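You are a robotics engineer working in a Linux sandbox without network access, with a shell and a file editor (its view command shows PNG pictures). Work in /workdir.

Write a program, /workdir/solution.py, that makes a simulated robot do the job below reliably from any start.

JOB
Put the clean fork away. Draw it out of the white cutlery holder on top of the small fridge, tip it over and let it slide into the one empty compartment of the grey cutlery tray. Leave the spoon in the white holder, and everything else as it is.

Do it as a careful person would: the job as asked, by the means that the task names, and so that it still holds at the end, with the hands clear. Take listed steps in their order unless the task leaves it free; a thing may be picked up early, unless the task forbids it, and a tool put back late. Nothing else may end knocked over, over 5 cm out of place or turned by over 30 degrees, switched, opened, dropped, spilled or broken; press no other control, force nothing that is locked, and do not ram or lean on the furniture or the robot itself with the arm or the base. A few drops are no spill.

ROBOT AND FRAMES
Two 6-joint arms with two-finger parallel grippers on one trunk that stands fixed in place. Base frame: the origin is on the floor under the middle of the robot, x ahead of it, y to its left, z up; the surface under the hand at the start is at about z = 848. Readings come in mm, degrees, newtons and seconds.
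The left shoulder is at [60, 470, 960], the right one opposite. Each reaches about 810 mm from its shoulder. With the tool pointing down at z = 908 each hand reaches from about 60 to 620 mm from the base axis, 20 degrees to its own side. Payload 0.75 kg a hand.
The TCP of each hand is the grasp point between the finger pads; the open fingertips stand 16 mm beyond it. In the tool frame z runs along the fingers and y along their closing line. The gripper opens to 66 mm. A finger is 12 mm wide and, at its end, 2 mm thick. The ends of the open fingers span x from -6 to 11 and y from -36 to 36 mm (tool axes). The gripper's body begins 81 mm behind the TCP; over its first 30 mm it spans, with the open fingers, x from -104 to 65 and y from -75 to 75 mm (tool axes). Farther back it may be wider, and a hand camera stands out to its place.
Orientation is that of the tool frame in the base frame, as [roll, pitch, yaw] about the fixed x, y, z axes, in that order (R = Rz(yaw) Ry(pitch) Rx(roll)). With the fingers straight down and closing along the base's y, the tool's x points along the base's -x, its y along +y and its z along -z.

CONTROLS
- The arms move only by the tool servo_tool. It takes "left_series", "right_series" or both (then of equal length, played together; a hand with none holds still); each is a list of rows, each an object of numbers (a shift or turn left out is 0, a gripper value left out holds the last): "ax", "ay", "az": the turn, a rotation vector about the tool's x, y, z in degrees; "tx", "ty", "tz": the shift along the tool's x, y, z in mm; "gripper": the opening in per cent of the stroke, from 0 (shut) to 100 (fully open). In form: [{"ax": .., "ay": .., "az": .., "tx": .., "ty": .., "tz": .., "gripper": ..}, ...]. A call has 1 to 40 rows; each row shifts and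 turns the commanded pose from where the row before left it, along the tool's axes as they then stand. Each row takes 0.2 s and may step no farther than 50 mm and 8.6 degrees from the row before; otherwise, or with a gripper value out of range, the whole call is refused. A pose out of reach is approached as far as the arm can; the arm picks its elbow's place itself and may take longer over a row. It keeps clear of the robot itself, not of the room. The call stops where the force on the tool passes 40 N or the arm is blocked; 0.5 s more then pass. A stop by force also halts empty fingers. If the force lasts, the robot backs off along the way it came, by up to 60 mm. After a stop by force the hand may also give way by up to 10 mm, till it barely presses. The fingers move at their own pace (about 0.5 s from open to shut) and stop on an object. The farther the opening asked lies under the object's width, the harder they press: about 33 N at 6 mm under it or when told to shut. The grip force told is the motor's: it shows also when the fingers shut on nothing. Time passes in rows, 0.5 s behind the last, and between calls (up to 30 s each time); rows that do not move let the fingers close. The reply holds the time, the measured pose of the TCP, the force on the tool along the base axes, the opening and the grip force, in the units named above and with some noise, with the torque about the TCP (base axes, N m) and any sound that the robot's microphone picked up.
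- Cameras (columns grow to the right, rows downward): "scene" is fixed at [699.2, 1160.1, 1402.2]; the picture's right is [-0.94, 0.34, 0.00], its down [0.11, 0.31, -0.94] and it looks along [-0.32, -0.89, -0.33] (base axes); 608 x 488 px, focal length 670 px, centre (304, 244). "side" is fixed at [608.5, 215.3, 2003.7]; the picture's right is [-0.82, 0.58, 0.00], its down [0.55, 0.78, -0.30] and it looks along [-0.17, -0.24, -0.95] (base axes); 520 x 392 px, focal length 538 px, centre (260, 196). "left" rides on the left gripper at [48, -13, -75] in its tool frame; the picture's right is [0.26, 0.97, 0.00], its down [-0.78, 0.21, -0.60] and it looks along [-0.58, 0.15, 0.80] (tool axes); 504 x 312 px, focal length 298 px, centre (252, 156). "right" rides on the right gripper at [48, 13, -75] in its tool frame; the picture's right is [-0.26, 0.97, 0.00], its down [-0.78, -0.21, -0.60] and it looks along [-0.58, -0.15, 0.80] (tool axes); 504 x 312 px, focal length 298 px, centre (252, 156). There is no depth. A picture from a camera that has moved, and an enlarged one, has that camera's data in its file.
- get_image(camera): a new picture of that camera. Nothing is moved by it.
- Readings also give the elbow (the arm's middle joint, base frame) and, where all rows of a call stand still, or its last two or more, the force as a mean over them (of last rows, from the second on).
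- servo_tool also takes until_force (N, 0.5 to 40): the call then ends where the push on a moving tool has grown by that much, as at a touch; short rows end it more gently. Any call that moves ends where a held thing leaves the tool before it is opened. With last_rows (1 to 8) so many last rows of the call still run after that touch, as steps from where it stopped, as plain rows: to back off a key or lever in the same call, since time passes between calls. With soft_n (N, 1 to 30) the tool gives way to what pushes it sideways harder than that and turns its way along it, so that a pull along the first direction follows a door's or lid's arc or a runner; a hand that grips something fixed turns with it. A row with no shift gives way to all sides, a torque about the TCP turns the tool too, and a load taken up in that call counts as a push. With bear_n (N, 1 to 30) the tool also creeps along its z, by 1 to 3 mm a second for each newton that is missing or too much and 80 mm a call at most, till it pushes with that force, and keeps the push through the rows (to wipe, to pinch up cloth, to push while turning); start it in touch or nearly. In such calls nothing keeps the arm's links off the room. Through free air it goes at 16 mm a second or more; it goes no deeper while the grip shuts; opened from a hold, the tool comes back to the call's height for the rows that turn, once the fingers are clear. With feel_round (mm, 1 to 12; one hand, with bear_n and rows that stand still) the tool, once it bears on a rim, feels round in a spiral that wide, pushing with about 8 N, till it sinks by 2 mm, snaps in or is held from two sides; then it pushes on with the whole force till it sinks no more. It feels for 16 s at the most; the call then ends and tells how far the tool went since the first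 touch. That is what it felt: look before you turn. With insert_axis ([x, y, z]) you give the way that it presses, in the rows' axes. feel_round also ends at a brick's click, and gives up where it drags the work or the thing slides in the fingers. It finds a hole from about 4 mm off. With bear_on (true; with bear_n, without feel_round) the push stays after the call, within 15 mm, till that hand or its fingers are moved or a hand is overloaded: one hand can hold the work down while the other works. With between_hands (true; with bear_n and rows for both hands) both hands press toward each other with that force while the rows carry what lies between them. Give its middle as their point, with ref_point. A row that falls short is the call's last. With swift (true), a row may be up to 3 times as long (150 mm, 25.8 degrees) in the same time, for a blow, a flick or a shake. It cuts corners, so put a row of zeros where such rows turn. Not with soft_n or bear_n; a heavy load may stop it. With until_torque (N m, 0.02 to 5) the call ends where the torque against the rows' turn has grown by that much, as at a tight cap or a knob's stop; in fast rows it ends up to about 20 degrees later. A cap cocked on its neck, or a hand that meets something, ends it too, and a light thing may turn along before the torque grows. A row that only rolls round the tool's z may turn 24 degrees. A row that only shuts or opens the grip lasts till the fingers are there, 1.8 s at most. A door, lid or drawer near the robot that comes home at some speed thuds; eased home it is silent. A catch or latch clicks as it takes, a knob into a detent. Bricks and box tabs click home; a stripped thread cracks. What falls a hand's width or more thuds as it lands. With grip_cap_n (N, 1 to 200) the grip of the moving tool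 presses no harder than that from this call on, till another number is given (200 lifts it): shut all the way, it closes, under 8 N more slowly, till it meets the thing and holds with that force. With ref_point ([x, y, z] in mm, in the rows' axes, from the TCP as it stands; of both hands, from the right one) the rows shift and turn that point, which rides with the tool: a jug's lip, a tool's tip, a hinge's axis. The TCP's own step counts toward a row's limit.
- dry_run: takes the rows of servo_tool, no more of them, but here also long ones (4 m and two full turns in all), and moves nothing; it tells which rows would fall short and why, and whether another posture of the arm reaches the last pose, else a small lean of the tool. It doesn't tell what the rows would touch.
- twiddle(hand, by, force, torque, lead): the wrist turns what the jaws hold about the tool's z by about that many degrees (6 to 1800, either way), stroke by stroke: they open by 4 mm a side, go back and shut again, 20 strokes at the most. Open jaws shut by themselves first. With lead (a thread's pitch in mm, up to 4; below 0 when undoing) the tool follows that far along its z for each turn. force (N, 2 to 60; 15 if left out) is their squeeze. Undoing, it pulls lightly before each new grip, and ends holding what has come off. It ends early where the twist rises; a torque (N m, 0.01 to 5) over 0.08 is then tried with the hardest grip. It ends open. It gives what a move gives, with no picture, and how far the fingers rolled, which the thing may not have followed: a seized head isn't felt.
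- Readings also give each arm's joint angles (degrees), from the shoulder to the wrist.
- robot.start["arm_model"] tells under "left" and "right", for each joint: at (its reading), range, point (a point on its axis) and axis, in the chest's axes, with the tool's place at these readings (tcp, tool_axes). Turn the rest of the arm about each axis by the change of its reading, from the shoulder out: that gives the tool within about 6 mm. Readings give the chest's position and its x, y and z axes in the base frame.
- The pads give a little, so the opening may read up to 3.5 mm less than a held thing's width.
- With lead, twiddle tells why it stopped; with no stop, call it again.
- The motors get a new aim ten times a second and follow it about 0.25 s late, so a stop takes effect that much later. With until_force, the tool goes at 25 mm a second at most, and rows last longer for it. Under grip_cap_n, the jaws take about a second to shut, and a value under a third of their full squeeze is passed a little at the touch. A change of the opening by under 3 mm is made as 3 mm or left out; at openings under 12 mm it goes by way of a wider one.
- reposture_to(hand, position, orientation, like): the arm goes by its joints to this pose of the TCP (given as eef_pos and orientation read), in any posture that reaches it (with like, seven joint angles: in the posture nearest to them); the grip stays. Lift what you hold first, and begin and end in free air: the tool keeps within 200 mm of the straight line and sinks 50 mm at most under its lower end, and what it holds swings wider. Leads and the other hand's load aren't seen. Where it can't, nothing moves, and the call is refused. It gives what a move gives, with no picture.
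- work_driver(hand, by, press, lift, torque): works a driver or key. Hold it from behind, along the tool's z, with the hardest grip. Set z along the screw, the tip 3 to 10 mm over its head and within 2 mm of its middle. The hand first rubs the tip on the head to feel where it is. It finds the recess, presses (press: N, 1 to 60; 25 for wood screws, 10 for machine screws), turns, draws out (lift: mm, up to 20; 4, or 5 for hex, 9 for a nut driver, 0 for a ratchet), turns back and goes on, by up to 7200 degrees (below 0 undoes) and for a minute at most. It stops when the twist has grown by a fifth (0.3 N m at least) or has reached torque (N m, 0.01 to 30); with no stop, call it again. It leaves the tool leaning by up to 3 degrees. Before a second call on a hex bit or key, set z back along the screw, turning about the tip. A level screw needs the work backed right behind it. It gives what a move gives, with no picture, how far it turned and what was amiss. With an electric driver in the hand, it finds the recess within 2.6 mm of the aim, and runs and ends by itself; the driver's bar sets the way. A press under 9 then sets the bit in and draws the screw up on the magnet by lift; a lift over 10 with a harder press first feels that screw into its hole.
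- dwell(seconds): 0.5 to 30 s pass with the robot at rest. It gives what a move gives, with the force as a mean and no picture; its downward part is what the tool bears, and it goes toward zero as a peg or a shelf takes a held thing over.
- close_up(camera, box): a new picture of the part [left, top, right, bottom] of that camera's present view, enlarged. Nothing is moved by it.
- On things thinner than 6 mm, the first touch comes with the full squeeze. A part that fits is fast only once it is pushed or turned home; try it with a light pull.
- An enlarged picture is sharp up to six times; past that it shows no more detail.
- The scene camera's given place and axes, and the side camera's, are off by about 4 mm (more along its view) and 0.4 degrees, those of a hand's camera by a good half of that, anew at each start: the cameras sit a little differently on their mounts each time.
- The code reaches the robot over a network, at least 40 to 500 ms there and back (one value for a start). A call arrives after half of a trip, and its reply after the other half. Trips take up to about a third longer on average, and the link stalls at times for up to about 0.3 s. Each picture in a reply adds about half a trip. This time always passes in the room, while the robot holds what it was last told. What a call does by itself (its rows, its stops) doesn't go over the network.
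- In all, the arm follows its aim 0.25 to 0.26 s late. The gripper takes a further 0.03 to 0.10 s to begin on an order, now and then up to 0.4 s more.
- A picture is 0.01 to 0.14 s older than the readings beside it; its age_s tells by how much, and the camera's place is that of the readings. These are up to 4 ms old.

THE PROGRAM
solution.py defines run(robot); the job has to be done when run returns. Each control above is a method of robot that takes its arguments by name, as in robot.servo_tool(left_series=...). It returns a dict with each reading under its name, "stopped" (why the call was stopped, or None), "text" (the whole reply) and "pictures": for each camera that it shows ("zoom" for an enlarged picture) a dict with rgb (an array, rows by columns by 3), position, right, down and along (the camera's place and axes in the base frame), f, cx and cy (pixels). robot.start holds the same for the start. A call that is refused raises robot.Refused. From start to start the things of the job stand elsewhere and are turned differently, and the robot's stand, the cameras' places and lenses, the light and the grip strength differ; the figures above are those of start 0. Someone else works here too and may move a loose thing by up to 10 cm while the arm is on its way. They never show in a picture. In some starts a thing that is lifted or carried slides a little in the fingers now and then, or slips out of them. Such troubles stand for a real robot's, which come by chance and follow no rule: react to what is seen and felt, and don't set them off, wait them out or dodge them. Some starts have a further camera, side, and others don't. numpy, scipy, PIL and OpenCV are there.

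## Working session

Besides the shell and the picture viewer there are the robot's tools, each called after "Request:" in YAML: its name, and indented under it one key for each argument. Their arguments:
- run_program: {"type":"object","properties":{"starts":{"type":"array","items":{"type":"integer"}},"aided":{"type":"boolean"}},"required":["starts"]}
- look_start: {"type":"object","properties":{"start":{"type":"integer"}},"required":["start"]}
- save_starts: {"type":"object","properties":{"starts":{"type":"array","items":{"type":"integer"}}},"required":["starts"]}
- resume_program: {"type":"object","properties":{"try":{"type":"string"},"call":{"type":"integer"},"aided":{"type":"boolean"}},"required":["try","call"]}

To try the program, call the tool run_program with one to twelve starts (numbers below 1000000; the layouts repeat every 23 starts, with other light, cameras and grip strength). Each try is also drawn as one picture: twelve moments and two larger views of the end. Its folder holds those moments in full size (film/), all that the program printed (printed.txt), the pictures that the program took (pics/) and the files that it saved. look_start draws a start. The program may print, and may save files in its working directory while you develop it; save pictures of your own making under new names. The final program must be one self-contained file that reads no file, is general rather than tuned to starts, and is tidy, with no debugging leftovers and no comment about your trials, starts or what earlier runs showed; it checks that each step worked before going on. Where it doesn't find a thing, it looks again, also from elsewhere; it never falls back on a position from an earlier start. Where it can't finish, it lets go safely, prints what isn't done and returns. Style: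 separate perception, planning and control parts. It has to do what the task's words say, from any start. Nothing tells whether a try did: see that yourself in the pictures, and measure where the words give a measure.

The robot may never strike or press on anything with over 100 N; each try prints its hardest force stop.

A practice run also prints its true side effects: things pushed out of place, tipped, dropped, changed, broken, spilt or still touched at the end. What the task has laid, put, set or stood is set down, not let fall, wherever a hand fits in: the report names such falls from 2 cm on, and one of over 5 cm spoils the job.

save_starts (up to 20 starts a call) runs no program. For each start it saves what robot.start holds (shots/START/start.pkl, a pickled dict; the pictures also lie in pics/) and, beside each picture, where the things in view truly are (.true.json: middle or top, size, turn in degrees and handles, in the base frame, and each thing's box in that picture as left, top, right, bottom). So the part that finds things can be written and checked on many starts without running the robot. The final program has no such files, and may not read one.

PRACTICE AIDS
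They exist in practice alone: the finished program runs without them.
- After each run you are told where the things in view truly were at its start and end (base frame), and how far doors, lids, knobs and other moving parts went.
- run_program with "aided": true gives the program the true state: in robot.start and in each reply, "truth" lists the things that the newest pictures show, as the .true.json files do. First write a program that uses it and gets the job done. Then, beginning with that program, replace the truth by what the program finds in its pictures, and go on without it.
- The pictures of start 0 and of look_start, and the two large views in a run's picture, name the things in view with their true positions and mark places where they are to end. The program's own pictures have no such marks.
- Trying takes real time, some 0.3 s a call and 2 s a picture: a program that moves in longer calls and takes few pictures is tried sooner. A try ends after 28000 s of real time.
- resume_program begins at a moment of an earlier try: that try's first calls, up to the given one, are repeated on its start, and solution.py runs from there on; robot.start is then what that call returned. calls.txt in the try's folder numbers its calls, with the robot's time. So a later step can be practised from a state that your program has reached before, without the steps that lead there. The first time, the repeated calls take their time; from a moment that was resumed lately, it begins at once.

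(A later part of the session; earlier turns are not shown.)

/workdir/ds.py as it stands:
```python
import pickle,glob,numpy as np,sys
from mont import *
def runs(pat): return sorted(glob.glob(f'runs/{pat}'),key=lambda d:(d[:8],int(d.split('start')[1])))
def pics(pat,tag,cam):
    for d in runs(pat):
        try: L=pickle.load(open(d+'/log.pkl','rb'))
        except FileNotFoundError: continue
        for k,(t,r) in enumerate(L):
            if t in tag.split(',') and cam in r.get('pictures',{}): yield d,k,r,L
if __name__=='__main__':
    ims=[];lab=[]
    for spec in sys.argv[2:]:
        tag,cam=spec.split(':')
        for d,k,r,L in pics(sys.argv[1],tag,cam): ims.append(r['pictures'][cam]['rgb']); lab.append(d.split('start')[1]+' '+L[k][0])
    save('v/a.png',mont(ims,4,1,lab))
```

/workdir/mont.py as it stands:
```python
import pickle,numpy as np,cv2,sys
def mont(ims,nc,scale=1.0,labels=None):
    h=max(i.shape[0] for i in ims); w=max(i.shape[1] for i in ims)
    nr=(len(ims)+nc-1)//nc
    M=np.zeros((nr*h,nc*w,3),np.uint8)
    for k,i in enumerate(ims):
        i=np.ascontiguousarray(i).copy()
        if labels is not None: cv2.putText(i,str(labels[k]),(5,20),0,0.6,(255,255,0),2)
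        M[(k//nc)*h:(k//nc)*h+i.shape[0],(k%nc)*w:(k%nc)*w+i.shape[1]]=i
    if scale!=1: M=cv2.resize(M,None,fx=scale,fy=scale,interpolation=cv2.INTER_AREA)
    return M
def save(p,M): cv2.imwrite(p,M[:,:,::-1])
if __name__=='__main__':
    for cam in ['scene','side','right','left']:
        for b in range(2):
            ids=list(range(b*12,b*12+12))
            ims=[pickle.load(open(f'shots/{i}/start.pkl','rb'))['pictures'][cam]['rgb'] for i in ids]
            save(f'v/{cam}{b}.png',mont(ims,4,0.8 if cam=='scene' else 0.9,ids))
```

```bash
cd /workdir; ls; cat build.sh; wc -l src/*; cat src/geom.py src/see.py
```

```text
aik.py
build.sh
crop.py
ds.py
fake.py
fits.py
kin.py
lib.py
mont.py
pics
runs
shapes_dev.py
shots
showlog.py
solution.py
src
start0
summ.py
t1.py
t10.py
t11.py
t12.py
t13.py
t14.py
t15.py
t16.py
t17.py
t18.py
t19.py
t2.py
t20.py
t21.py
t22.py
t23.py
t24.py
t3.py
t4.py
t5.py
t6.py
t7.py
t8.py
t9.py
v
cd /workdir; cat src/geom.py src/see.py src/shapes.py src/find.py src/plan.py src/ctrl.py src/job.py src/dev.py > solution.py
   59 src/a1.py
  100 src/ctrl.py
   44 src/dev.py
   36 src/e1.py
   30 src/e2.py
   59 src/e3.py
   18 src/e4.py
   48 src/find.py
  112 src/geom.py
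  168 src/job.py
   63 src/plan.py
  209 src/see.py
   87 src/shapes.py
   60 src/x_base.py
 1093 total
from copy import copy
from itertools import product

import cv2
import numpy as np
from scipy.ndimage import median_filter
from scipy.spatial.transform import Rotation

EX, EY, UP = np.eye(3)
inverse = np.linalg.inv


def unit(v):
    v = np.asarray(v, float)
    return v / np.linalg.norm(v, axis=-1, keepdims=True)


def turn(degrees):
    """Rotation matrices for rotation vectors given in degrees."""
    return Rotation.from_rotvec(np.radians(degrees)).as_matrix()


def turn_between(a, b):
    """Rotation vector (degrees, in a's own axes) that takes pose a to pose b."""
    return np.degrees(Rotation.from_matrix(a[:3, :3].T @ b[:3, :3]).as_rotvec())


def pose(rotation, position):
    rotation, position = np.asarray(rotation, float), np.asarray(position, float)
    out = np.zeros(np.broadcast_shapes(rotation.shape[:-2], position.shape[:-1]) + (4, 4))
    out[..., :3, :3], out[..., :3, 3], out[..., 3, 3] = rotation, position, 1
    return out


def axes(z, y):
    """Rotation with the given z axis and a y axis as near to the given one as it can be."""
    z = unit(z)
    y = unit(np.asarray(y, float) - z * np.dot(y, z))
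    return np.column_stack([np.cross(y, z), y, z])


def place(frame, points):
    return np.asarray(points, float) @ frame[:3, :3].T + frame[:3, 3]


def shifted(frame, by):
    """The pose moved along the base axes."""
    return pose(frame[:3, :3], frame[:3, 3] + by)


def stepped(frame, by):
    """The pose moved along its own axes."""
    return pose(frame[:3, :3], place(frame, by))


def swivelled(frame, degrees, pivot):
    """The pose turned about a point, by a rotation vector in base axes."""
    return pose(turn(degrees), pivot) @ shifted(frame, -np.asarray(pivot, float))


def distance(a, b):
    return np.linalg.norm(a[:3, 3] - b[:3, 3])


def angle(a, b):
    return np.linalg.norm(turn_between(a, b))


class Arm:
    """Kinematics of one arm, from the robot's own description of it."""

    def __init__(self, start, side):
        model = start["arm_model"][side]
        chest = pose(np.transpose(start["chest axes"]), start["chest position"])
        self.used = [i for i, (low, high) in enumerate(model["range"]) if high > low]
        self.rest = np.array(model["at"])[self.used]
        self.limits = np.array(model["range"])[self.used]
        self.points = place(chest, model["point"])[self.used]
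        self.spins = unit(np.array(model["axis"])[self.used] @ chest[:3, :3].T)
        x, y, z = model["tool_axes"]
        self.tool = chest @ pose(axes(z, y), model["tcp"])

    def forward(self, joints):
        """Tool pose and Jacobian (turns weighted by a lever of 200 mm)."""
        frame, spins, points = np.eye(4), [], []
        for spin, point, rotation in zip(self.spins, self.points,
                                         turn(self.spins * (joints - self.rest)[:, None])):
            spins.append(frame[:3, :3] @ spin)
            points.append(place(frame, point))
            frame = frame @ pose(rotation, point - rotation @ point)
        frame = frame @ self.tool
        return frame, np.vstack([np.cross(spins, frame[:3, 3] - points).T, 200 * np.transpose(spins)])

    def joints_for(self, goal, joints):
        """Joint angles for a tool pose, next to the given ones; None where it is out of reach."""
        for _ in range(60):
            frame, jacobian = self.forward(joints)
            miss = np.r_[goal[:3, 3] - frame[:3, 3],
                         200 * frame[:3, :3] @ np.radians(turn_between(frame, goal))]
            if np.linalg.norm(miss) < 0.1:
                return joints
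            step = np.degrees(jacobian.T @ np.linalg.solve(jacobian @ jacobian.T + 25 * np.eye(6), miss))
            joints = np.clip(joints + step * min(1, 15 / np.abs(step).max()), *self.limits.T)
        return None

    def strain(self, goal):
        """0 for an easy pose; grows towards a stretched elbow, a straight wrist or a joint's end."""
        joints = self.joints_for(goal, self.rest)
        if joints is None:
            return np.inf
        room = np.minimum(joints - self.limits[:, 0], self.limits[:, 1] - joints).min()
        return max(0, 52 - joints[2]) + max(0, 30 - joints[4]) + max(0, 12 - room)
BINS = 12               # edge directions told apart
WORTH = 60              # a whole outline counts as this many independent measurements


def camera_pose(picture):
    return pose(axes(picture["along"], picture["down"]), picture["position"])


class View:
    """A picture with its camera, and how much each pixel looks like an edge in each direction."""

    def __init__(self, picture, blockers=()):
        self.camera = camera_pose(picture)
        self.f, self.centre = picture["f"], np.array([picture["cx"], picture["cy"]]) - 0.5
        self.rgb = np.asarray(picture["rgb"], np.float32)
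        self.grey = cv2.cvtColor(self.rgb, cv2.COLOR_RGB2GRAY)
        self.free = np.ones_like(self.grey)
        for corners in blockers:
            self.free[self.cover(corners)] = 0
        self.edges = self._edges()
        self._evidence = {}

    def project(self, points):
        local = (points - self.camera[:3, 3]) @ self.camera[:3, :3]
        return self.centre + self.f * local[..., :2] / np.maximum(local[..., 2:], 1)

    def relative_to(self, frame):
        """The same view, with its camera given in a thing's own frame."""
        view = copy(self)
        view.camera = inverse(frame) @ self.camera
        return view

    def cover(self, corners):
        """Mask of the pixels inside the outline of some points."""
        outline = cv2.convexHull(self.project(corners).astype(np.int32))
        return cv2.fillConvexPoly(np.zeros(self.grey.shape, np.uint8), outline, 1) > 0

    def shows(self, points):
        """Share of the points that lie in the picture and clear of the fingers."""
        return cv2.remap(self.free, self.project(points)[None].astype(np.float32), None, cv2.INTER_NEAREST).mean()

    def _edges(self):
        smooth = cv2.GaussianBlur(np.sqrt(self.grey + 20), (0, 0), 0.8)
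        gx, gy = cv2.Sobel(smooth, -1, 1, 0), cv2.Sobel(smooth, -1, 0, 1)
        size = np.hypot(gx, gy) + 1e-6
        v, u = np.indices(size.shape, np.float32)
        ahead, behind = (cv2.remap(size, u + s * gx / size, v + s * gy / size, cv2.INTER_LINEAR)
                         for s in (1, -1))
        grain = max(np.median(size[(self.free > 0) & (self.grey < 250)]), 0.1)
        strength = np.clip((size / grain - 2) / 3, 0, 1) * (size >= ahead) * (size > behind) * self.free
        strength *= size / np.maximum(np.abs(gx), np.abs(gy)).clip(1e-6)
        direction = np.arctan2(gy, gx)
        return [strength * np.exp(8 * (np.cos(2 * (direction - np.pi * k / BINS)) - 1)) for k in range(BINS)]

    def evidence(self, blur):
        """Per direction: nearness to an edge (0 to 1), and what chance alone gives there."""
        if blur not in self._evidence:
            layers = []
            for edges in self.edges:
                near = np.tanh(1.2 * 2.5 * blur * cv2.GaussianBlur(edges, (0, 0), blur))
                reach = 2 * int(2 * blur + 10) + 1
                layers.append(np.dstack([near, cv2.blur(near, (reach, reach)), self.free]))
            self._evidence[blur] = np.vstack(layers).astype(np.float32)
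        return self._evidence[blur]

    def sample(self, blur, pixels, normals):
        height, width = self.grey.shape
        u, v = pixels[..., 0], pixels[..., 1]
        layer = np.round(np.arctan2(normals[..., 1], normals[..., 0]) * BINS / np.pi) % BINS
        v = np.where((v > 0) & (v < height - 1), v + height * layer, -9)
        return cv2.remap(self.evidence(blur), u.astype(np.float32), v.astype(np.float32), cv2.INTER_LINEAR)


class Shape:
    """Edges of a thing as points, each with its direction and the two faces that meet there.

    A sharp edge shows when either face is turned to the eye, a rounded one when just one is.
    """

    def __init__(self, parts):
        self.parts = parts
        self.points, self.tangents, self.face_a, self.face_b, self.rounded, self.weights = (
            np.concatenate(column).astype(np.float32) for column in zip(*parts))

    def where(self, keep):
        return Shape([[column[keep(part[0])] for column in part] for part in self.parts])

    def shown(self, eyes):
        """Weight of each point as seen from each eye (given in the shape's own frame)."""
        a, b = (eyes @ faces.T > np.sum(faces * self.points, 1) for faces in (self.face_a, self.face_b))
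        return np.where(self.rounded > 0, a ^ b, a | b) * self.weights


def edge(corners, face_a, face_b=None, spacing=6, rounded=False, weight=1.0):
    """Points along a polyline, as a part of a Shape. Faces are given once or per corner."""
    corners = np.asarray(corners, float)
    run = np.r_[0, np.cumsum(np.linalg.norm(np.diff(corners, axis=0), axis=1))]
    count = max(1, round(run[-1] / spacing))
    at = (np.arange(count) + 0.5) * run[-1] / count

    def along(values, offset=0.0):
        values = np.broadcast_to(values, corners.shape)
        return np.column_stack([np.interp(at + offset, run, column) for column in values.T])

    return (along(corners), unit(along(corners, 0.5) - along(corners, -0.5)), along(face_a),
            along(face_a if face_b is None else face_b), np.full(count, rounded), np.full(count, weight))


def ring(half_x, half_y, radius, z):
    """Corners and outward normals of a rounded rectangle."""
    corners, normals = [], []
    for quarter, (sx, sy) in enumerate(((1, 1), (-1, 1), (-1, -1), (1, -1))):
        for arc in np.radians(90 * quarter + np.linspace(0, 90, 4)):
            normals.append([np.cos(arc), np.sin(arc), 0])
            corners.append([sx * (half_x - radius), sy * (half_y - radius), z] + radius * np.array(normals[-1]))
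    return np.array(corners + corners[:1]), np.array(normals + normals[:1])


class Belief:
    """A pose with its uncertainty: turns about its origin (degrees) and shifts (mm), in base axes."""

    def __init__(self, frame, spread, seen_from=None, match=0.0, gain=0.0):
        spread = np.asarray(spread, float)
        self.frame, self.seen_from = frame, seen_from
        self.match, self.gain = match, gain     # edge evidence of the part in view, and of the whole
        self.spread = np.diag(spread ** 2) if spread.ndim == 1 else spread

    def widened(self, degrees, mm, pivot=None):
        """With a further unknown turn about the pivot, and an unknown shift."""
        lever = np.eye(6)
        if pivot is not None:
            lever[3:, :3] = np.cross(np.radians(np.eye(3)), self.frame[:3, 3] - pivot).T
        extra = np.diag(np.r_[np.broadcast_to(degrees, 3), np.broadcast_to(mm, 3)] ** 2.0)
        return Belief(self.frame, self.spread + lever @ extra @ lever.T, self.seen_from)

    def poses(self, offsets):
        return pose(turn(offsets[:, :3]) @ self.frame[:3, :3], self.frame[:3, 3] + offsets[:, 3:])


class Fitter:
    """Finds the pose near a belief at which a shape's edges lie best on those of some views."""

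    def __init__(self, views, shape, belief):
        self.views, self.shape, self.belief = views, shape, belief
        self.stiffness = inverse(belief.spread)

    def _outline(self, view, offsets, every=1):
        relative = (inverse(view.camera) @ self.belief.poses(offsets)).astype(np.float32)
        weights = self.shape.shown(inverse(relative)[:, :3, 3])
        weights /= weights.sum(1, keepdims=True) + 1e-6
        used = np.flatnonzero(weights.any(0))[::every]
        into_camera = relative[:, :3, :3].transpose(0, 2, 1)
        levers = self.shape.points[used] @ into_camera
        points = levers + relative[:, None, :3, 3]
        planes = np.cross(points, self.shape.tangents[used] @ into_camera)
        planes /= np.linalg.norm(planes[..., :2], axis=-1, keepdims=True) + 1e-6
        scale = view.f / np.maximum(points[..., 2:], 20)
        pixels = view.centre.astype(np.float32) + scale * points[..., :2]
        return pixels, planes, scale, levers, every * weights[:, used] * (points[..., 2] > 20)

    def _rate(self, offsets, blur, every=1):
        gain = shown = 0
        for view in self.views:
            pixels, planes, _, _, weights = self._outline(view, offsets, every)
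            near, chance, free = np.moveaxis(view.sample(blur, pixels, planes), -1, 0)
            gain = gain + np.sum(weights * free * (near - chance), 1)
            shown = shown + np.sum(weights * free, 1)
        rate = WORTH * gain - 0.5 * np.sum(offsets @ self.stiffness * offsets, 1)
        return rate, gain / np.maximum(shown, 0.2), gain / len(self.views)

    def _improve(self, offsets, blur):
        sureness, pull = 0, -offsets @ self.stiffness
        for view in self.views:
            pixels, planes, scale, levers, weights = self._outline(view, offsets)
            behind, near, ahead = (view.sample(blur, pixels + side * blur * planes[..., :2], planes)[..., 0]
                                   for side in (-0.5, 0, 0.5))
            to_base = view.camera[:3, :3].T
            slopes = scale * np.concatenate([np.radians(np.cross(levers, planes)) @ to_base, planes @ to_base], -1)
            weighted = (WORTH * weights[..., None] * slopes).transpose(0, 2, 1)
            sureness = sureness + weighted @ (slopes * near[..., None]) / blur ** 2
            pull = pull + (weighted @ (ahead - behind)[..., None])[..., 0] / blur
        return offsets + 1.3 * np.linalg.solve(sureness + self.stiffness, pull[..., None])[..., 0], sureness

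    def solve(self, samples, blurs):
        random = np.random.default_rng(0)
        offsets = 1.2 * random.multivariate_normal(np.zeros(6), self.belief.spread, samples)
        rates = np.concatenate([self._rate(batch, blurs[0], 2)[0]
                                for batch in np.array_split(offsets, samples // 1000 + 1)])
        keep = 40 + samples // 50
        for blur in blurs:
            offsets = offsets[np.argsort(-rates)[:keep]]
            for _ in range(4):
                offsets, sureness = self._improve(offsets, blur)
            rates = self._rate(offsets, blur)[0]
            keep = max(30, keep // 2)
        for _ in range(3):
            best = np.argmax(rates)
            shake = inverse(sureness[best] / 100 + self.stiffness)
            offsets = np.vstack([offsets[best], random.multivariate_normal(offsets[best], shake, 50)])
            for _ in range(6):
                offsets, sureness = self._improve(offsets, blurs[-1])
            rates, matches, gains = self._rate(offsets, blurs[-1])
        best = np.argmax(rates)
        return Belief(self.belief.poses(offsets)[best], inverse(sureness[best] / 6 + self.stiffness),
                      self.views[-1].camera, matches[best], gains[best])


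def fit(views, shape, belief, samples=3000, blurs=(9, 5, 2.5, 1.2)):
    return Fitter(views, shape, belief).solve(samples, blurs)
```

```bash
cd /workdir; cat src/shapes.py src/find.py src/plan.py
```

```text
# Own frames. Holder and tray: origin under the middle, z up, y along the longer side.
# Fork: origin in the middle, x towards the tines, z out of the hollow side.
HOLDER_HALF, HOLDER_RIM = np.array([32, 47.5]), 134
TRAY_HALF, TRAY_RIM, TRAY_FLOOR = np.array([178.8, 198.3]), 40, 4
CROSS_WALL, LONG_WALLS = -104.5, (-95.2, 0, 95.2)
COMPARTMENTS, COMPARTMENT_HALF = [np.array([32, y, TRAY_FLOOR]) for y in (-142, -48, 48, 142)], np.array([136, 46])
FORK_HALF, TINE_ROOT = 86, 41
FORK_BEND = ((-86, -60, -35, -10, 5, 22, 38, 48, 60, 72, 86),
             (-4.3, -2.7, -1, 4.7, 5.6, 1.8, -4.8, -5, -3.5, -1.2, 3))
FORK_HALF_WIDTH = ((-86, -84, -80, -70, -55, -30, -10, 7, 22, 26, 32, 36, 41),
                   (2.5, 5, 7.2, 8, 7.6, 6.2, 4.6, 2.9, 3.7, 5.2, 10, 12, 12.5))


def holder_shape():
    rim, out = ring(*HOLDER_HALF, 7.5, HOLDER_RIM)
    foot = rim * [1, 1, 0]
    parts = [edge(rim, UP, out, 5), edge(rim - 1.7 * out, UP, spacing=5),
             edge(foot + 12.5 * UP, out, spacing=10, weight=0.8), edge(foot + 7 * UP, out, spacing=10, weight=0.8),
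             edge([[-29, 0, 130], [29, 0, 130]], UP, spacing=5, weight=2)]
    for top, normal in zip(rim[:-1], out):
        fan = [turn([0, 0, side]) @ normal for side in (-15, 15)]
        fan = [face if face[:2] @ np.sign(top[:2]) > 0.99 else normal for face in fan]
        parts.append(edge([top, top - 122 * UP], *fan, spacing=15, rounded=True, weight=1.2))
    for x in (-32, 32):
        for y in (-24, 24):
            for z in range(29, 118, 22):
                parts.append(edge([[x, y - 10, z], [x, y + 10, z]], np.sign(x) * EX - 0.1 * UP, spacing=7))
    return Shape(parts)


def tray_shape():
    lip, out = ring(*TRAY_HALF, 16.5, TRAY_RIM - 2)
    parts = [edge(lip, UP, out, 16), edge(lip - 5.5 * out + 2 * UP, UP, spacing=16, weight=0.7),
             edge(lip * [1, 1, 0] - 8 * out, out - 0.2 * UP, spacing=24, weight=0.6)]
    walls = [([[CROSS_WALL, -188, 0], [CROSS_WALL, 188, 0]], EX)]
    walls += [([[CROSS_WALL, y, 0], [168, y, 0]], EY) for y in LONG_WALLS]
    for line, normal in walls:
        parts.append(edge(line + 35 * UP, UP, spacing=12, weight=1.5))
        parts += [edge(line + side + 3 * UP, side, spacing=24, weight=0.5) for side in (normal, -normal)]
    return Shape(parts)


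def fork_point(x):
    return np.array([x, 0, np.interp(x, *FORK_BEND)])


def fork_pose(middle, along, face):
    across = np.cross(face, along)
    return pose(axes(np.cross(along, across), across), middle)


def fork_piece(x):
    """Pose of a short piece of the fork: x along the metal, z off its face."""
    return fork_pose(fork_point(x), fork_point(x + 6) - fork_point(x - 6), UP)


def fork_shape():
    def blade(stations, middles, half_widths, spacing, weight):
        x = np.union1d(stations, [s for s in FORK_BEND[0] if stations[0] < s < stations[-1]])
        y, width, z = np.interp(x, stations, middles), np.interp(x, stations, half_widths), np.interp(x, *FORK_BEND)
        face = unit(UP - np.gradient(z, x)[:, None] * EX)
        return [edge(np.column_stack([x, y + side * width, z]) + flip * face,
                     unit(side * EY - np.gradient(width, x)[:, None] * EX), flip * face, spacing, True, weight)
                for side in (-1, 1) for flip in (-1, 1)]

    stations, widths = FORK_HALF_WIDTH
    end, root = fork_point(-FORK_HALF), fork_point(TINE_ROOT)
    parts = blade(stations, np.zeros(len(stations)), widths, 3, 1)
    parts.append(edge([end - 2.5 * EY, end + 2.5 * EY], UP, -UP, 1.7, weight=2.5))
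    for y in (-7, 0, 7):
        parts.append(edge([root + (y - 1) * EY, root + (y + 1) * EY], UP, -UP))
    for y in (-10.5, -3.5, 3.5, 10.5):
        parts += blade((TINE_ROOT, FORK_HALF), (y, 0.93 * y), (1.9, 0.65), 4.5, 0.7)
    return Shape(parts)


HOLDER, TRAY, FORK = holder_shape(), tray_shape(), fork_shape()
TINES = FORK.where(lambda points: points[:, 0] > 36)
STEM = FORK.where(lambda points: points[:, 0] < 52)


def finger_hulls(tool, opening):
    """Corner points of convex pieces that cover the fingers."""
    levels = (20, -3, 10, 0, 3), (-23, -16, 18, 3, 18), (-43, -20, 26, 4, 28), (-64, -10, 24, 0, 29)
    return [place(tool, [[x, side * (opening / 2 + y), z] for z, x0, x1, y0, y1 in piece
                         for x in (x0, x1) for y in (y0, y1)])
            for side in (-1, 1) for piece in zip(levels, levels[1:])]
def as_seen_from(view, belief):
    """The arm's readings err the more, the farther the camera is from where it last saw the thing."""
    moved = 1 if belief.seen_from is None else min(
        1, distance(view.camera, belief.seen_from) / 400 + angle(view.camera, belief.seen_from) / 60)
    return belief.widened(0.8 + 2 * moved, 2 + 5 * moved, place(view.camera, [0, 0, -60]))


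def track(view, shape, belief):
    return fit([view], shape, as_seen_from(view, belief), 5000)


def track_loose(view, shape, belief):
    """Like track, for a thing that may have been moved along the top meanwhile."""
    here = track(view, shape, belief)
    elsewhere = fit([view], shape, as_seen_from(view, belief).widened((0, 0, 10), (55, 55, 0)), 12000)
    return elsewhere if elsewhere.gain > here.gain + 0.04 else here


def search(view, shape, spot):
    """A thing that stands on the top, somewhere round a spot."""
    beliefs = [Belief(pose(np.eye(3), spot), [1, 1, yaw, reach, reach, 2]) for yaw, reach in ((6, 70), (20, 110))]
    return max((fit([view], shape, as_seen_from(view, belief), 16000) for belief in beliefs),
               key=lambda found: found.gain)


def standing_forks():
    """How a fork may stand, in the holder's frame: in either cell, leaning any way, either face in front."""
    for cell, (lean, face), flip in product((1, -1), ((-1, EX), (0, EY), (1, EX)), (1, -1)):
        foot, head = np.array([-28 * lean, 14 * cell, 19]), np.array([22 * lean, 30 * cell, HOLDER_RIM])
        frame = fork_pose(foot + FORK_HALF * unit(head - foot), head - foot, flip * face)
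        yield Belief(frame, np.ones(6)).widened((4, 4, 12), (5, 5, 3), head)


def find_tines(views):
    return max((fit(views, TINES, belief, blurs=(9, 5, 2.5, 1.5)) for belief in standing_forks()),
               key=lambda found: found.gain)


def clutter(view, tray, middle):
    """How much stands out from the plain floor of a compartment, and the share of it that is in view."""
    x, y = np.meshgrid(*(np.arange(-half, half, 1.5) for half in COMPARTMENT_HALF - (22, 12)), indexing="ij")
    floor = place(tray.frame, middle + np.dstack([x, y, 0 * x]))
    pixels = view.project(floor).astype(np.float32)
    mouth = view.cover(place(tray.frame, middle + ring(*COMPARTMENT_HALF - 5, 5, 32)[0]))
    bare = cv2.remap(cv2.erode(view.free * mouth, np.ones((5, 5))), pixels, None, cv2.INTER_NEAREST)
    colour = cv2.remap(np.log(cv2.GaussianBlur(view.rgb, (0, 0), 1) + 20), pixels, None, cv2.INTER_LINEAR)
    marks = np.abs(colour - median_filter(colour, (31, 1, 1), mode="nearest")).max(2)
    return np.percentile(marks * bare, 98.5), view.shows(floor.reshape(-1, 3))
STROKE = 66
TOP = 850                       # height of the fridge's top
TINE_GRIP, HANDLE_GRIP = 66, -45  # where along the fork the hands take it
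HANDLE_SLANT = 26               # degrees by which the tines point away from the right hand
MEETING = pose(axes((0.15, -1, -0.05), -EX), (480, 0, 1195))


def facing_down(pitch, yaw):
    """Fingers down, raised forward by pitch and turned to the left by yaw."""
    return turn(yaw * UP) @ turn(-pitch * EY) @ axes(-UP, EY)


def viewpoint(hand, target, rotation, reach, row=-0.19):
    """Tool pose from which the hand's camera sees the target between the open fingers."""
    return pose(rotation, np.asarray(target, float) - rotation @ place(hand.camera, reach * unit([0, row, 1])))


def easiest(hand, poses):
    return min(poses, key=hand.arm.strain)


def tine_grasp(hand, fork):
    """The left hand comes from its own side and from a little above, to shut on the faces of the tines."""
    piece = fork @ fork_piece(TINE_GRIP)
    closing = -piece[:3, 2] * np.sign(piece[0, 2])
    rise = np.tan(np.arcsin(closing[2]) - np.radians(4) * np.sign(fork[0, 0]))
    return easiest(hand, [pose(axes((ahead, -0.95, -0.3), (-1, 0, rise)), piece[:3, 3] + EX)
                          for ahead in (0.08, 0.16, 0.24, 0.32)])


def pinched(tool, fork, station):
    """Pose of the fork in the tool's frame once the pads have shut on its faces."""
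    piece = inverse(tool) @ fork @ fork_piece(station)
    face = EY * np.sign(piece[1, 2])
    along = piece[:3, 0] * [1, 0, 1]
    return fork_pose(piece[:3, 3] * [1, 0, 1], along, face) @ inverse(fork_piece(station))


def drawing_path(grasp):
    """Up along the leaning fork, then straight up till its end is clear of the rim."""
    clear = pose(axes((grasp[0, 2] + 0.15, -0.93, -0.18), (-1, 0, grasp[2, 1])), grasp[:3, 3] + [-25, 6, 205])
    return shifted(grasp, [-8, 3, 45]), clear


def handle_grasp(fork):
    """The right hand comes from the side opposite the left one, to shut on the faces of the handle."""
    piece = fork @ fork_piece(HANDLE_GRIP)
    closing = -piece[:3, 2] * np.sign(piece[0, 2])
    square = axes(np.cross(closing, piece[:3, 0]), closing)
    return stepped(pose(square @ turn(-HANDLE_SLANT * EY), piece[:3, 3]), [-1, 0, -4])


def laying_pose(hand, held, tray, middle):
    """The fork lies along the compartment, tines a little down, with the fingertips just over its floor."""
    along = tray[:3, :3] @ turn(5 * EY) @ EX
    options = []
    for roll in (0, 6, 12, 18, 24):
        wanted = axes(along, turn(roll * along) @ tray[:3, 1])
        rotation = wanted @ axes(held[:3, 0], EY).T
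        tool = pose(rotation, place(tray, middle - 20 * EX) - rotation @ held[:3, 3])
        tips = place(inverse(tray) @ tool, [[x, y, 18] for x in (-6, 11) for y in (-3, 3)])
        options.append(shifted(tool, (TRAY_FLOOR + 4 - tips[:, 2].min()) * tray[:3, 2]))
    return easiest(hand, options)
```

```bash
cd /workdir; cat src/ctrl.py src/job.py src/dev.py
```

```text
class Setback(Exception):
    """A step did not work out."""


class Halted(Setback):
    """A move did not run to its end."""


class Hand:
    """Moves one gripper and keeps track of the pose last commanded to it."""

    def __init__(self, robot, side, readings):
        self.robot, self.side, self.readings = robot, side, readings
        self.arm = Arm(robot.start, side)
        self.aim = self.pose
        picture = robot.start["pictures"][side]
        self.camera = inverse(self.pose) @ camera_pose(picture)

    def read(self, name):
        return self.readings[f"{self.side}_{name}"]

    @property
    def pose(self):
        return pose(Rotation.from_euler("xyz", self.read("orientation"), degrees=True).as_matrix(),
                    self.read("eef_pos"))

    @property
    def joints(self):
        return np.array(self.read("joint angles"))[self.arm.used]

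    def play(self, path, opening=None, **options):
        """Send the aim through a list of poses."""
        rows = []
        for before, after in zip([self.aim] + path, path):
            values = np.r_[before[:3, :3].T @ (after[:3, 3] - before[:3, 3]), turn_between(before, after)]
            rows.append(dict(zip(("tx", "ty", "tz", "ax", "ay", "az"), values.tolist())))
            if opening is not None:
                rows[-1]["gripper"] = 100 * opening / STROKE
        for first in range(0, len(rows), 40):
            reply = self.robot.servo_tool(**{f"{self.side}_series": rows[first:first + 40]}, **options)
            self.readings.update(reply)
            self.aim = path[min(first + 40, len(path)) - 1]
            if reply["stopped"] or any("out of reach" in key for key in reply) \
                    or distance(self.aim, self.pose) > 45 or angle(self.aim, self.pose) > 8:
                self.aim = self.pose
                raise Halted(reply["stopped"] or f"the {self.side} arm fell short")

    def glide(self, *goals, step=20, **options):
        """Straight lines through the given poses."""
        path, joints = [self.aim], self.joints
        for goal in goals:
            joints = self.arm.joints_for(goal, joints)
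            if joints is None:
                raise Halted(f"out of the {self.side} arm's reach")
            start = path[-1]
            count = int(max(distance(start, goal) / step, angle(start, goal) / 5)) + 1
            for share in np.arange(1, count + 1) / count:
                path.append(pose(start[:3, :3] @ turn(share * turn_between(start, goal)),
                                 start[:3, 3] + share * (goal[:3, 3] - start[:3, 3])))
        self.play(path[1:], **options)

    def swing(self, goal, step=35, **options):
        """A long move through free air, with all joints turning evenly."""
        first, last = self.arm.joints_for(self.aim, self.joints), self.arm.joints_for(goal, self.arm.rest)
        if first is None or last is None:
            raise Halted(f"out of the {self.side} arm's reach")
        for count in range(1, 200):
            path = [self.arm.forward(joints)[0] for joints in np.linspace(first, last, count + 1)]
            if all(distance(a, b) < step and angle(a, b) < step / 5 for a, b in zip(path, path[1:])):
                break
        self.play(path[1:], **options)

    def nudge(self, goal, **options):
        """Go to a pose, keeping the lead that the aim has over the soft arm."""
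        here = self.pose
        self.glide(pose(goal[:3, :3] @ here[:3, :3].T @ self.aim[:3, :3],
                        goal[:3, 3] + self.aim[:3, 3] - here[:3, 3]), **options)

    def settle(self, goal, tolerance=1.5, tries=4):
        """Work off what friction and sag leave between the tool and its goal."""
        for _ in range(tries):
            if distance(self.pose, goal) < tolerance:
                break
            self.nudge(goal)

    def grip(self, opening):
        self.play([self.aim] * 2, opening)

    def look(self):
        picture = self.robot.get_image(camera=self.side)["pictures"][self.side]
        return View(picture, finger_hulls(self.pose, self.read("opening")))

    def look_closely(self, view, points):
        """An enlarged picture of the part of the present view that holds the points."""
        pixels, size = view.project(points), view.grey.shape[::-1]
        low = np.clip(pixels.min(0), 0, np.subtract(size, 40))
        high = np.clip(pixels.max(0), low + 40, size)
        box = np.r_[low, high].astype(int).tolist()
        picture = self.robot.close_up(camera=self.side, box=box)["pictures"]["zoom"]
        return View(picture, finger_hulls(self.pose, self.read("opening")))
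class Job:
    def __init__(self, robot):
        self.readings = dict(robot.start)
        self.left, self.right = (Hand(robot, side, self.readings) for side in ("left", "right"))
        self.holder = self.tray = self.goal = None

    def find_tray(self):
        hand = self.right
        for y in (-200, -80, -320):
            spot = (580, y, TOP)
            hand.swing(viewpoint(hand, spot, facing_down(15, 15), 500), opening=STROKE)
            tray = search(hand.look(), TRAY, spot)
            if tray.match < 0.3:
                continue
            for offset in (-45, -110, 30):
                hand.glide(viewpoint(hand, place(tray.frame, [32, offset, 20]), facing_down(8, 15), 520, 0.15))
                view = hand.look()
                tray = track_loose(view, TRAY, tray)
                marks, shown = np.transpose([clutter(view, tray, middle) for middle in COMPARTMENTS])
                NOTE('clutter', marks.round(2), shown.round(2))
                if tray.match > 0.35 and shown[np.argmin(marks)] > 0.9 and marks.min() < 0.15:
                    self.tray, self.goal = tray, COMPARTMENTS[np.argmin(marks)]
                    return
        raise Setback("no empty compartment was found")

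    def find_fork_in_holder(self):
        hand = self.left
        for x, y in ((580, 80), (560, 200), (560, -30)):
            hand.swing(viewpoint(hand, (x, y, TOP + 80), facing_down(25, -35), 420), opening=STROKE)
            holder = search(hand.look(), HOLDER, (x, y, TOP))
            if holder.gain < 0.15:
                continue
            rim = place(holder.frame, [0, 0, HOLDER_RIM])
            hand.glide(easiest(hand, [viewpoint(hand, rim, facing_down(pitch, -35), 270) for pitch in (30, 38, 46)]))
            view = hand.look()
            holder = track_loose(view, HOLDER, holder)
            if holder.gain < 0.28:
                continue
            front = self.rim_closely(view, holder)
            hand.swing(viewpoint(hand, place(holder.frame, [-15, 25, HOLDER_RIM]), axes((0.42, -0.9, -0.15), -EX), 250))
            view = hand.look()
            self.holder = track_loose(view, HOLDER, holder)
            fork = find_tines([front, self.rim_closely(view, self.holder)])
            if fork.match > 0.15:
                return fork.frame
        raise Setback("the fork was not found in the holder")

    def rim_closely(self, view, holder):
        """An enlarged view of what stands out of the holder, in the holder's frame."""
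        top = place(holder.frame, list(product((-50, 50), (-60, 60), (HOLDER_RIM - 20, HOLDER_RIM + 55))))
        view = self.left.look_closely(view, top)
        return view.relative_to(fit([view], HOLDER, holder, 500, (5, 2.5, 1.5)).frame)

    def draw_out(self, standing):
        hand = self.left

        def planned():
            return tine_grasp(hand, self.holder.frame @ standing)

        def look():
            before = self.holder
            self.holder = track(hand.look(), HOLDER, before)
            if self.holder.match < 0.24:
                raise Setback("the holder is no longer where it was")

        hand.glide(shifted(stepped(planned(), [0, 0, -110]), 15 * UP))
        look()
        for back, tolerance in ((45, 3), (0, 2)):
            goal = stepped(planned(), [0, 0, -back])
            hand.nudge(goal, step=12)
            hand.settle(goal, tolerance)
            look()
        for _ in range(2):
            if distance(hand.pose, planned()) > 3:
                hand.settle(planned())
                look()
        grasp = hand.pose
        held = pinched(grasp, self.holder.frame @ standing, TINE_GRIP)
        NOTE('held', held[:3, 3].round(), held[:3, 0].round(2), place(inverse(grasp), planned()[:3, 3]).round(1))
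        hand.grip(0)
        NOTE('opening', hand.read("opening"))
        if hand.read("opening") < 1:
            raise Setback("the fingers missed the tines")
        loosened, clear = drawing_path(grasp)
        hand.nudge(loosened, step=10)
        view = hand.look()
        stays = track(view, HOLDER, self.holder)
        rides = fit([view], HOLDER, Belief(hand.pose @ inverse(grasp) @ self.holder.frame, [4, 4, 4, 5, 5, 3]))
        NOTE('stays/rides', stays.gain, rides.gain)
        hand.glide(clear, step=15)
        return held

    def hand_over(self, held):
        giver, taker = self.left, self.right
        giver.glide(MEETING)
        giver.settle(MEETING, 5, 2)
        fork = Belief(giver.pose @ held, np.ones(6)).widened((14, 4, 4), 10, giver.pose[:3, 3])
        middle = place(fork.frame, fork_point(-15))
        taker.swing(viewpoint(taker, middle, turn(-25 * UP) @ turn(-15 * EX) @ axes(EY, -EX), 210, -0.05))
        view = taker.look()
        fork = fit([view], STEM, as_seen_from(view, fork), 16000)
        if fork.match < 0.2:
            raise Setback("the fork does not show in the left hand")
        for offset, tolerance in (((20, 35, -70), 6), ((0, 15, -35), 3), ((0, 0, 0), 2)):
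            goal = stepped(handle_grasp(fork.frame), offset)
            taker.nudge(goal, step=15)
            taker.settle(goal, tolerance)
            fork = track(taker.look(), STEM, fork)
        for _ in range(2):
            if distance(taker.pose, handle_grasp(fork.frame)) > 3:
                taker.settle(handle_grasp(fork.frame))
                fork = track(taker.look(), STEM, fork)
        held = pinched(taker.pose, fork.frame, HANDLE_GRIP)
        NOTE('held', held[:3, 3].round(), held[:3, 0].round(2), place(inverse(taker.pose), handle_grasp(fork.frame)[:3, 3]).round(1))
        taker.grip(0)
        NOTE('opening', taker.read("opening"))
        giver.grip(45)
        giver.nudge(stepped(giver.pose, [0, 0, -70]))
        giver.glide(shifted(giver.aim, [-60, 150, 20]), step=35, opening=STROKE)
        return held

    def lay_down(self, held):
        hand = self.right

        def planned():
            return laying_pose(hand, held, self.tray.frame, self.goal)

        def check():
            view = hand.look()
            found = fit([view], STEM, Belief(hand.pose @ held, np.ones(6)).widened(6, 3, hand.pose[:3, 3]))
            now = inverse(hand.pose) @ found.frame
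            NOTE('inhand', found.match, now[:3, 3].round(), now[:3, 0].round(2), hand.read("opening"))
            return view

        check()
        hand.glide(shifted(hand.aim, -50 * EY))
        hand.swing(shifted(planned(), [-150, -15, 195]), step=25)
        self.tray = track_loose(check(), TRAY, self.tray)
        hand.glide(shifted(planned(), [-80, 0, 105]))
        self.tray = track_loose(check(), TRAY, self.tray)
        goal = shifted(planned(), 55 * UP)
        hand.nudge(goal)
        hand.settle(goal, 2)
        self.tray = track(check(), TRAY, self.tray)
        hand.nudge(planned(), step=8)
        hand.settle(planned(), 2)
        check()
        hand.grip(24)
        hand.glide(stepped(hand.aim, [0, 0, -120]))

    def inspect(self):
        hand = self.right
        hand.glide(viewpoint(hand, place(self.tray.frame, self.goal), facing_down(15, 15), 330, -0.1), opening=STROKE)
        view = hand.look()
        self.tray = track_loose(view, TRAY, self.tray)
        hand.look_closely(view, place(self.tray.frame, self.goal + ring(*COMPARTMENT_HALF, 5, 0)[0]))


def run(robot):
    job = Job(robot)
    try:
        job.find_tray()
        held = job.draw_out(job.find_fork_in_holder())
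        job.lay_down(job.hand_over(held))
        job.inspect()
    except Setback as setback:
        print("Not done:", setback)
        AFTER(job)
import pickle, time, sys, traceback
LOG=[]; TXT=[]; ROBOT=[]
def _tag():
    f=sys._getframe(2); names=[]
    while f:
        if isinstance(f.f_locals.get('self'),Job) and f.f_code.co_name in Job.__dict__: return f.f_code.co_name+':%d'%f.f_lineno
        f=f.f_back
    return ''
def NOTE(*a):
    TXT.append('   # '+' '.join('%.2f'%x if isinstance(x,(float,np.floating)) else str(x) for x in a))
def AFTER(job):
    r=ROBOT[0]; r.dwell(seconds=1.5)
    for c in('scene','side','left','right'):
        try: r.get_image(camera=c)
        except r.Refused: pass
class Logged:
    def __init__(s,robot):
        s.r=robot; s.start={k:v for k,v in robot.start.items() if k!='truth'}; s.Refused=robot.Refused; LOG.append(('start',robot.start)); s.last=robot.start; s.n=0
    def __getattr__(s,name):
        def f(**k):
            tag=_tag(); r=getattr(s.r,name)(**k); s.n+=1; r['n']=s.n
            if 'left_eef_pos' in r:
                s.last=r; h='left' if 'left_series' in k else 'right'
                TXT.append(f"{s.n} T{r['time']:.0f} {tag} {h} {np.round(r[h+'_eef_pos']).astype(int)} op {r[h+'_opening']} F {np.round(r[h+'_wrist_force']).astype(int)}")
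                odd=[l for l in r['text'].split('\n') if any(w in l for w in('sound','heard','stop','Stop','short','reach'))]
                if r.get('stopped') or odd: TXT.append(f"  !! {r.get('stopped')} {odd}"); print(f'{s.n} {tag} !!',r.get('stopped'),str(odd)[:160])
            else:
                r['readings']={k:v for k,v in s.last.items() if k not in('pictures','truth','text','arm_model')}
                TXT.append(f"{s.n} {tag} {name} "+str([(t['name'][-6:],[int(v) for v in t['centre']],int(t['yaw']),t['tilt']) for t in r.get('truth') or [] if t['name'] in('fork','cutlery holder','cutlery tray') and 'centre' in t]))
            LOG.append((tag,r)); return {k:v for k,v in r.items() if k!='truth'}
        return f
_solve=Fitter.solve
def _logged_solve(s,*a,**k):
    b=_solve(s,*a,**k); name=[n for n,v in globals().items() if v is s.shape]; name=name[0] if name else '?'
    LOG.append(('fit',dict(shape=name,prior=s.belief.frame,spread=s.belief.spread,frame=b.frame,post=b.spread,match=b.match,gain=b.gain,cameras=[v.camera for v in s.views])))
    TXT.append('      fit %s m %.2f g %.2f d %s r %s'%(name,b.match,b.gain,np.round(b.frame[:3,3]-s.belief.frame[:3,3]).astype(int),np.round(np.degrees(Rotation.from_matrix(b.frame[:3,:3]@s.belief.frame[:3,:3].T).as_rotvec())).astype(int)))
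    return b
Fitter.solve=_logged_solve
_run=run
def run(robot):
    ROBOT.append(Logged(robot))
    try: _run(ROBOT[0])
    finally:
        pickle.dump(LOG,open('log.pkl','wb')); open('trace.txt','w').write('\n'.join(TXT)+'\n')
```

```bash
cd /workdir; ls runs; ls runs/011*; cat runs/011*_5/trace.txt 2>/dev/null | cut -c1-200 | head -150; cat fits.py lib.py
```

```text
003_start19
004_start19
005_start19
006_start19
007_start19
008_start19
009_start0
009_start1
009_start10
009_start11
009_start2
009_start3
009_start4
009_start5
009_start6
009_start7
009_start8
009_start9
010_start0
010_start1
010_start10
010_start5
010_start7
010_start9
011_start10
011_start13
011_start14
011_start5
011_start7
011_start9
runs/011_start10:
calls.txt
film
film.png
log.pkl
pics
printed.txt
solution.py
trace.txt

runs/011_start13:
calls.txt
film
film.png
log.pkl
pics
printed.txt
solution.py
trace.txt

runs/011_start14:
calls.txt
film
film.png
log.pkl
pics
printed.txt
solution.py
trace.txt

runs/011_start5:
calls.txt
film
film.png
log.pkl
pics
printed.txt
solution.py
trace.txt

runs/011_start7:
calls.txt
film
film.png
log.pkl
pics
printed.txt
solution.py
trace.txt

runs/011_start9:
calls.txt
film
film.png
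log.pkl
pics
printed.txt
solution.py
trace.txt
# python3 fits.py pattern tagprefix [shape] : overlay best fit(s) on each picture whose tag starts so
from lib import *
import sys
from ds import runs
def items(pat):
    for d in runs(pat):
        L=load(d); cur=None
        for tag,r in L+[('end',{'pictures':{0:0}})]:
            if tag=='fit':
                if cur: cur[3].append(r)
            elif r.get('pictures') and tag!='start':
                if cur: yield cur
                cur=[d,tag,r,[]]
def viewof(r,side=None):
    cam,p=list(r['pictures'].items())[0]; rd=r['readings']
    side=side or min(('left','right'),key=lambda h:np.linalg.norm(np.array(rd[h+'_eef_pos'])-p['position']))
    return View(p,finger_hulls(tool(rd,side),rd[side+'_opening']) if cam not in('scene','side') else ())
if __name__=='__main__':
    ims=[];lab=[]
    for d,tag,r,fits in items(sys.argv[1]):
        if not any(tag.startswith(t) for t in sys.argv[2].split(',')): continue
        if len(sys.argv)>3 and sys.argv[3]!='-' and not any(f['shape']==sys.argv[3] for f in fits): continue
        best={}
        for f in fits:
            if f['shape'] not in best or f['gain']>best[f['shape']]['gain']: best[f['shape']]=f
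        if 'TINES' in best: best['TINES']['frame']=camera_pose(P(r))@inverse(best['TINES']['cameras'][-1])@best['TINES']['frame']
        p=P(r); sc=min(504/p['rgb'].shape[1],(float(sys.argv[5]) if len(sys.argv)>5 else 312)/p['rgb'].shape[0])
        ims.append(draw(p,[(globals()[n],f['frame']) for n,f in best.items() if n in globals()],sc)); lab.append(d.split('start')[1]+' #%d '%r['n']+' '.join('%.2f'%f['match'] for f in best.values()))
    save('v/a.png',mont(ims,int(sys.argv[4]) if len(sys.argv)>4 else 4,1,lab)); print(len(ims))
import pickle,glob,time
for _f in('geom','see','shapes','find','plan'): exec(open(f'/workdir/src/{_f}.py').read())
from mont import mont,save
np.set_printoptions(precision=1,suppress=True,linewidth=170)
def draw(pic,items,scale=1,view=None):
    v=view or View(pic); im=cv2.resize(np.ascontiguousarray(pic['rgb']),None,fx=scale,fy=scale,interpolation=cv2.INTER_CUBIC)
    if view is not None:
        m=cv2.resize(view.free,im.shape[1::-1])<.5; im[m,2]=np.minimum(255,im[m,2].astype(int)+60)
    for (sh,T),col in zip(items,[(0,255,0),(255,0,0),(255,255,0),(0,255,255)]):
        w=sh.shown(place(np.linalg.inv(T),v.camera[:3,3])[None].astype(np.float32))[0]
        for u in v.project(place(T,sh.points[w>0])):
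            if abs(u).max()<3000: cv2.circle(im,tuple(int(round(x*16)) for x in(u+.5)*scale-.5),12,col,-1,cv2.LINE_AA,4)
    return im
def load(d): return pickle.load(open(d+'/log.pkl','rb'))
def P(r): return list(r['pictures'].values())[0]
def tr(r,name,key='centre'):
    for t in r['truth']:
        if t['name']==name and key in t: return t
def rv(T): return np.degrees(Rotation.from_matrix(T[:3,:3]).as_rotvec())
from ds import pics
def tool(r,h): return pose(Rotation.from_euler('xyz',r[h+'_orientation'],degrees=True).as_matrix(),r[h+'_eef_pos'])
def hview(r,h):
    rd=r.get('readings',r); return View(r['pictures'][h],finger_hulls(tool(rd,h),rd[h+'_opening']))
def fpose(c,a,n): a=unit(a); n=unit(n-a*(a@n)); return pose(np.column_stack([a,np.cross(n,a),n]),c)
def tax(t): a,e=np.radians([t['yaw'],min(t['tilt'],180-t['tilt'])]); return np.array([np.cos(a)*np.cos(e),np.sin(a)*np.cos(e),np.sin(e)])
```

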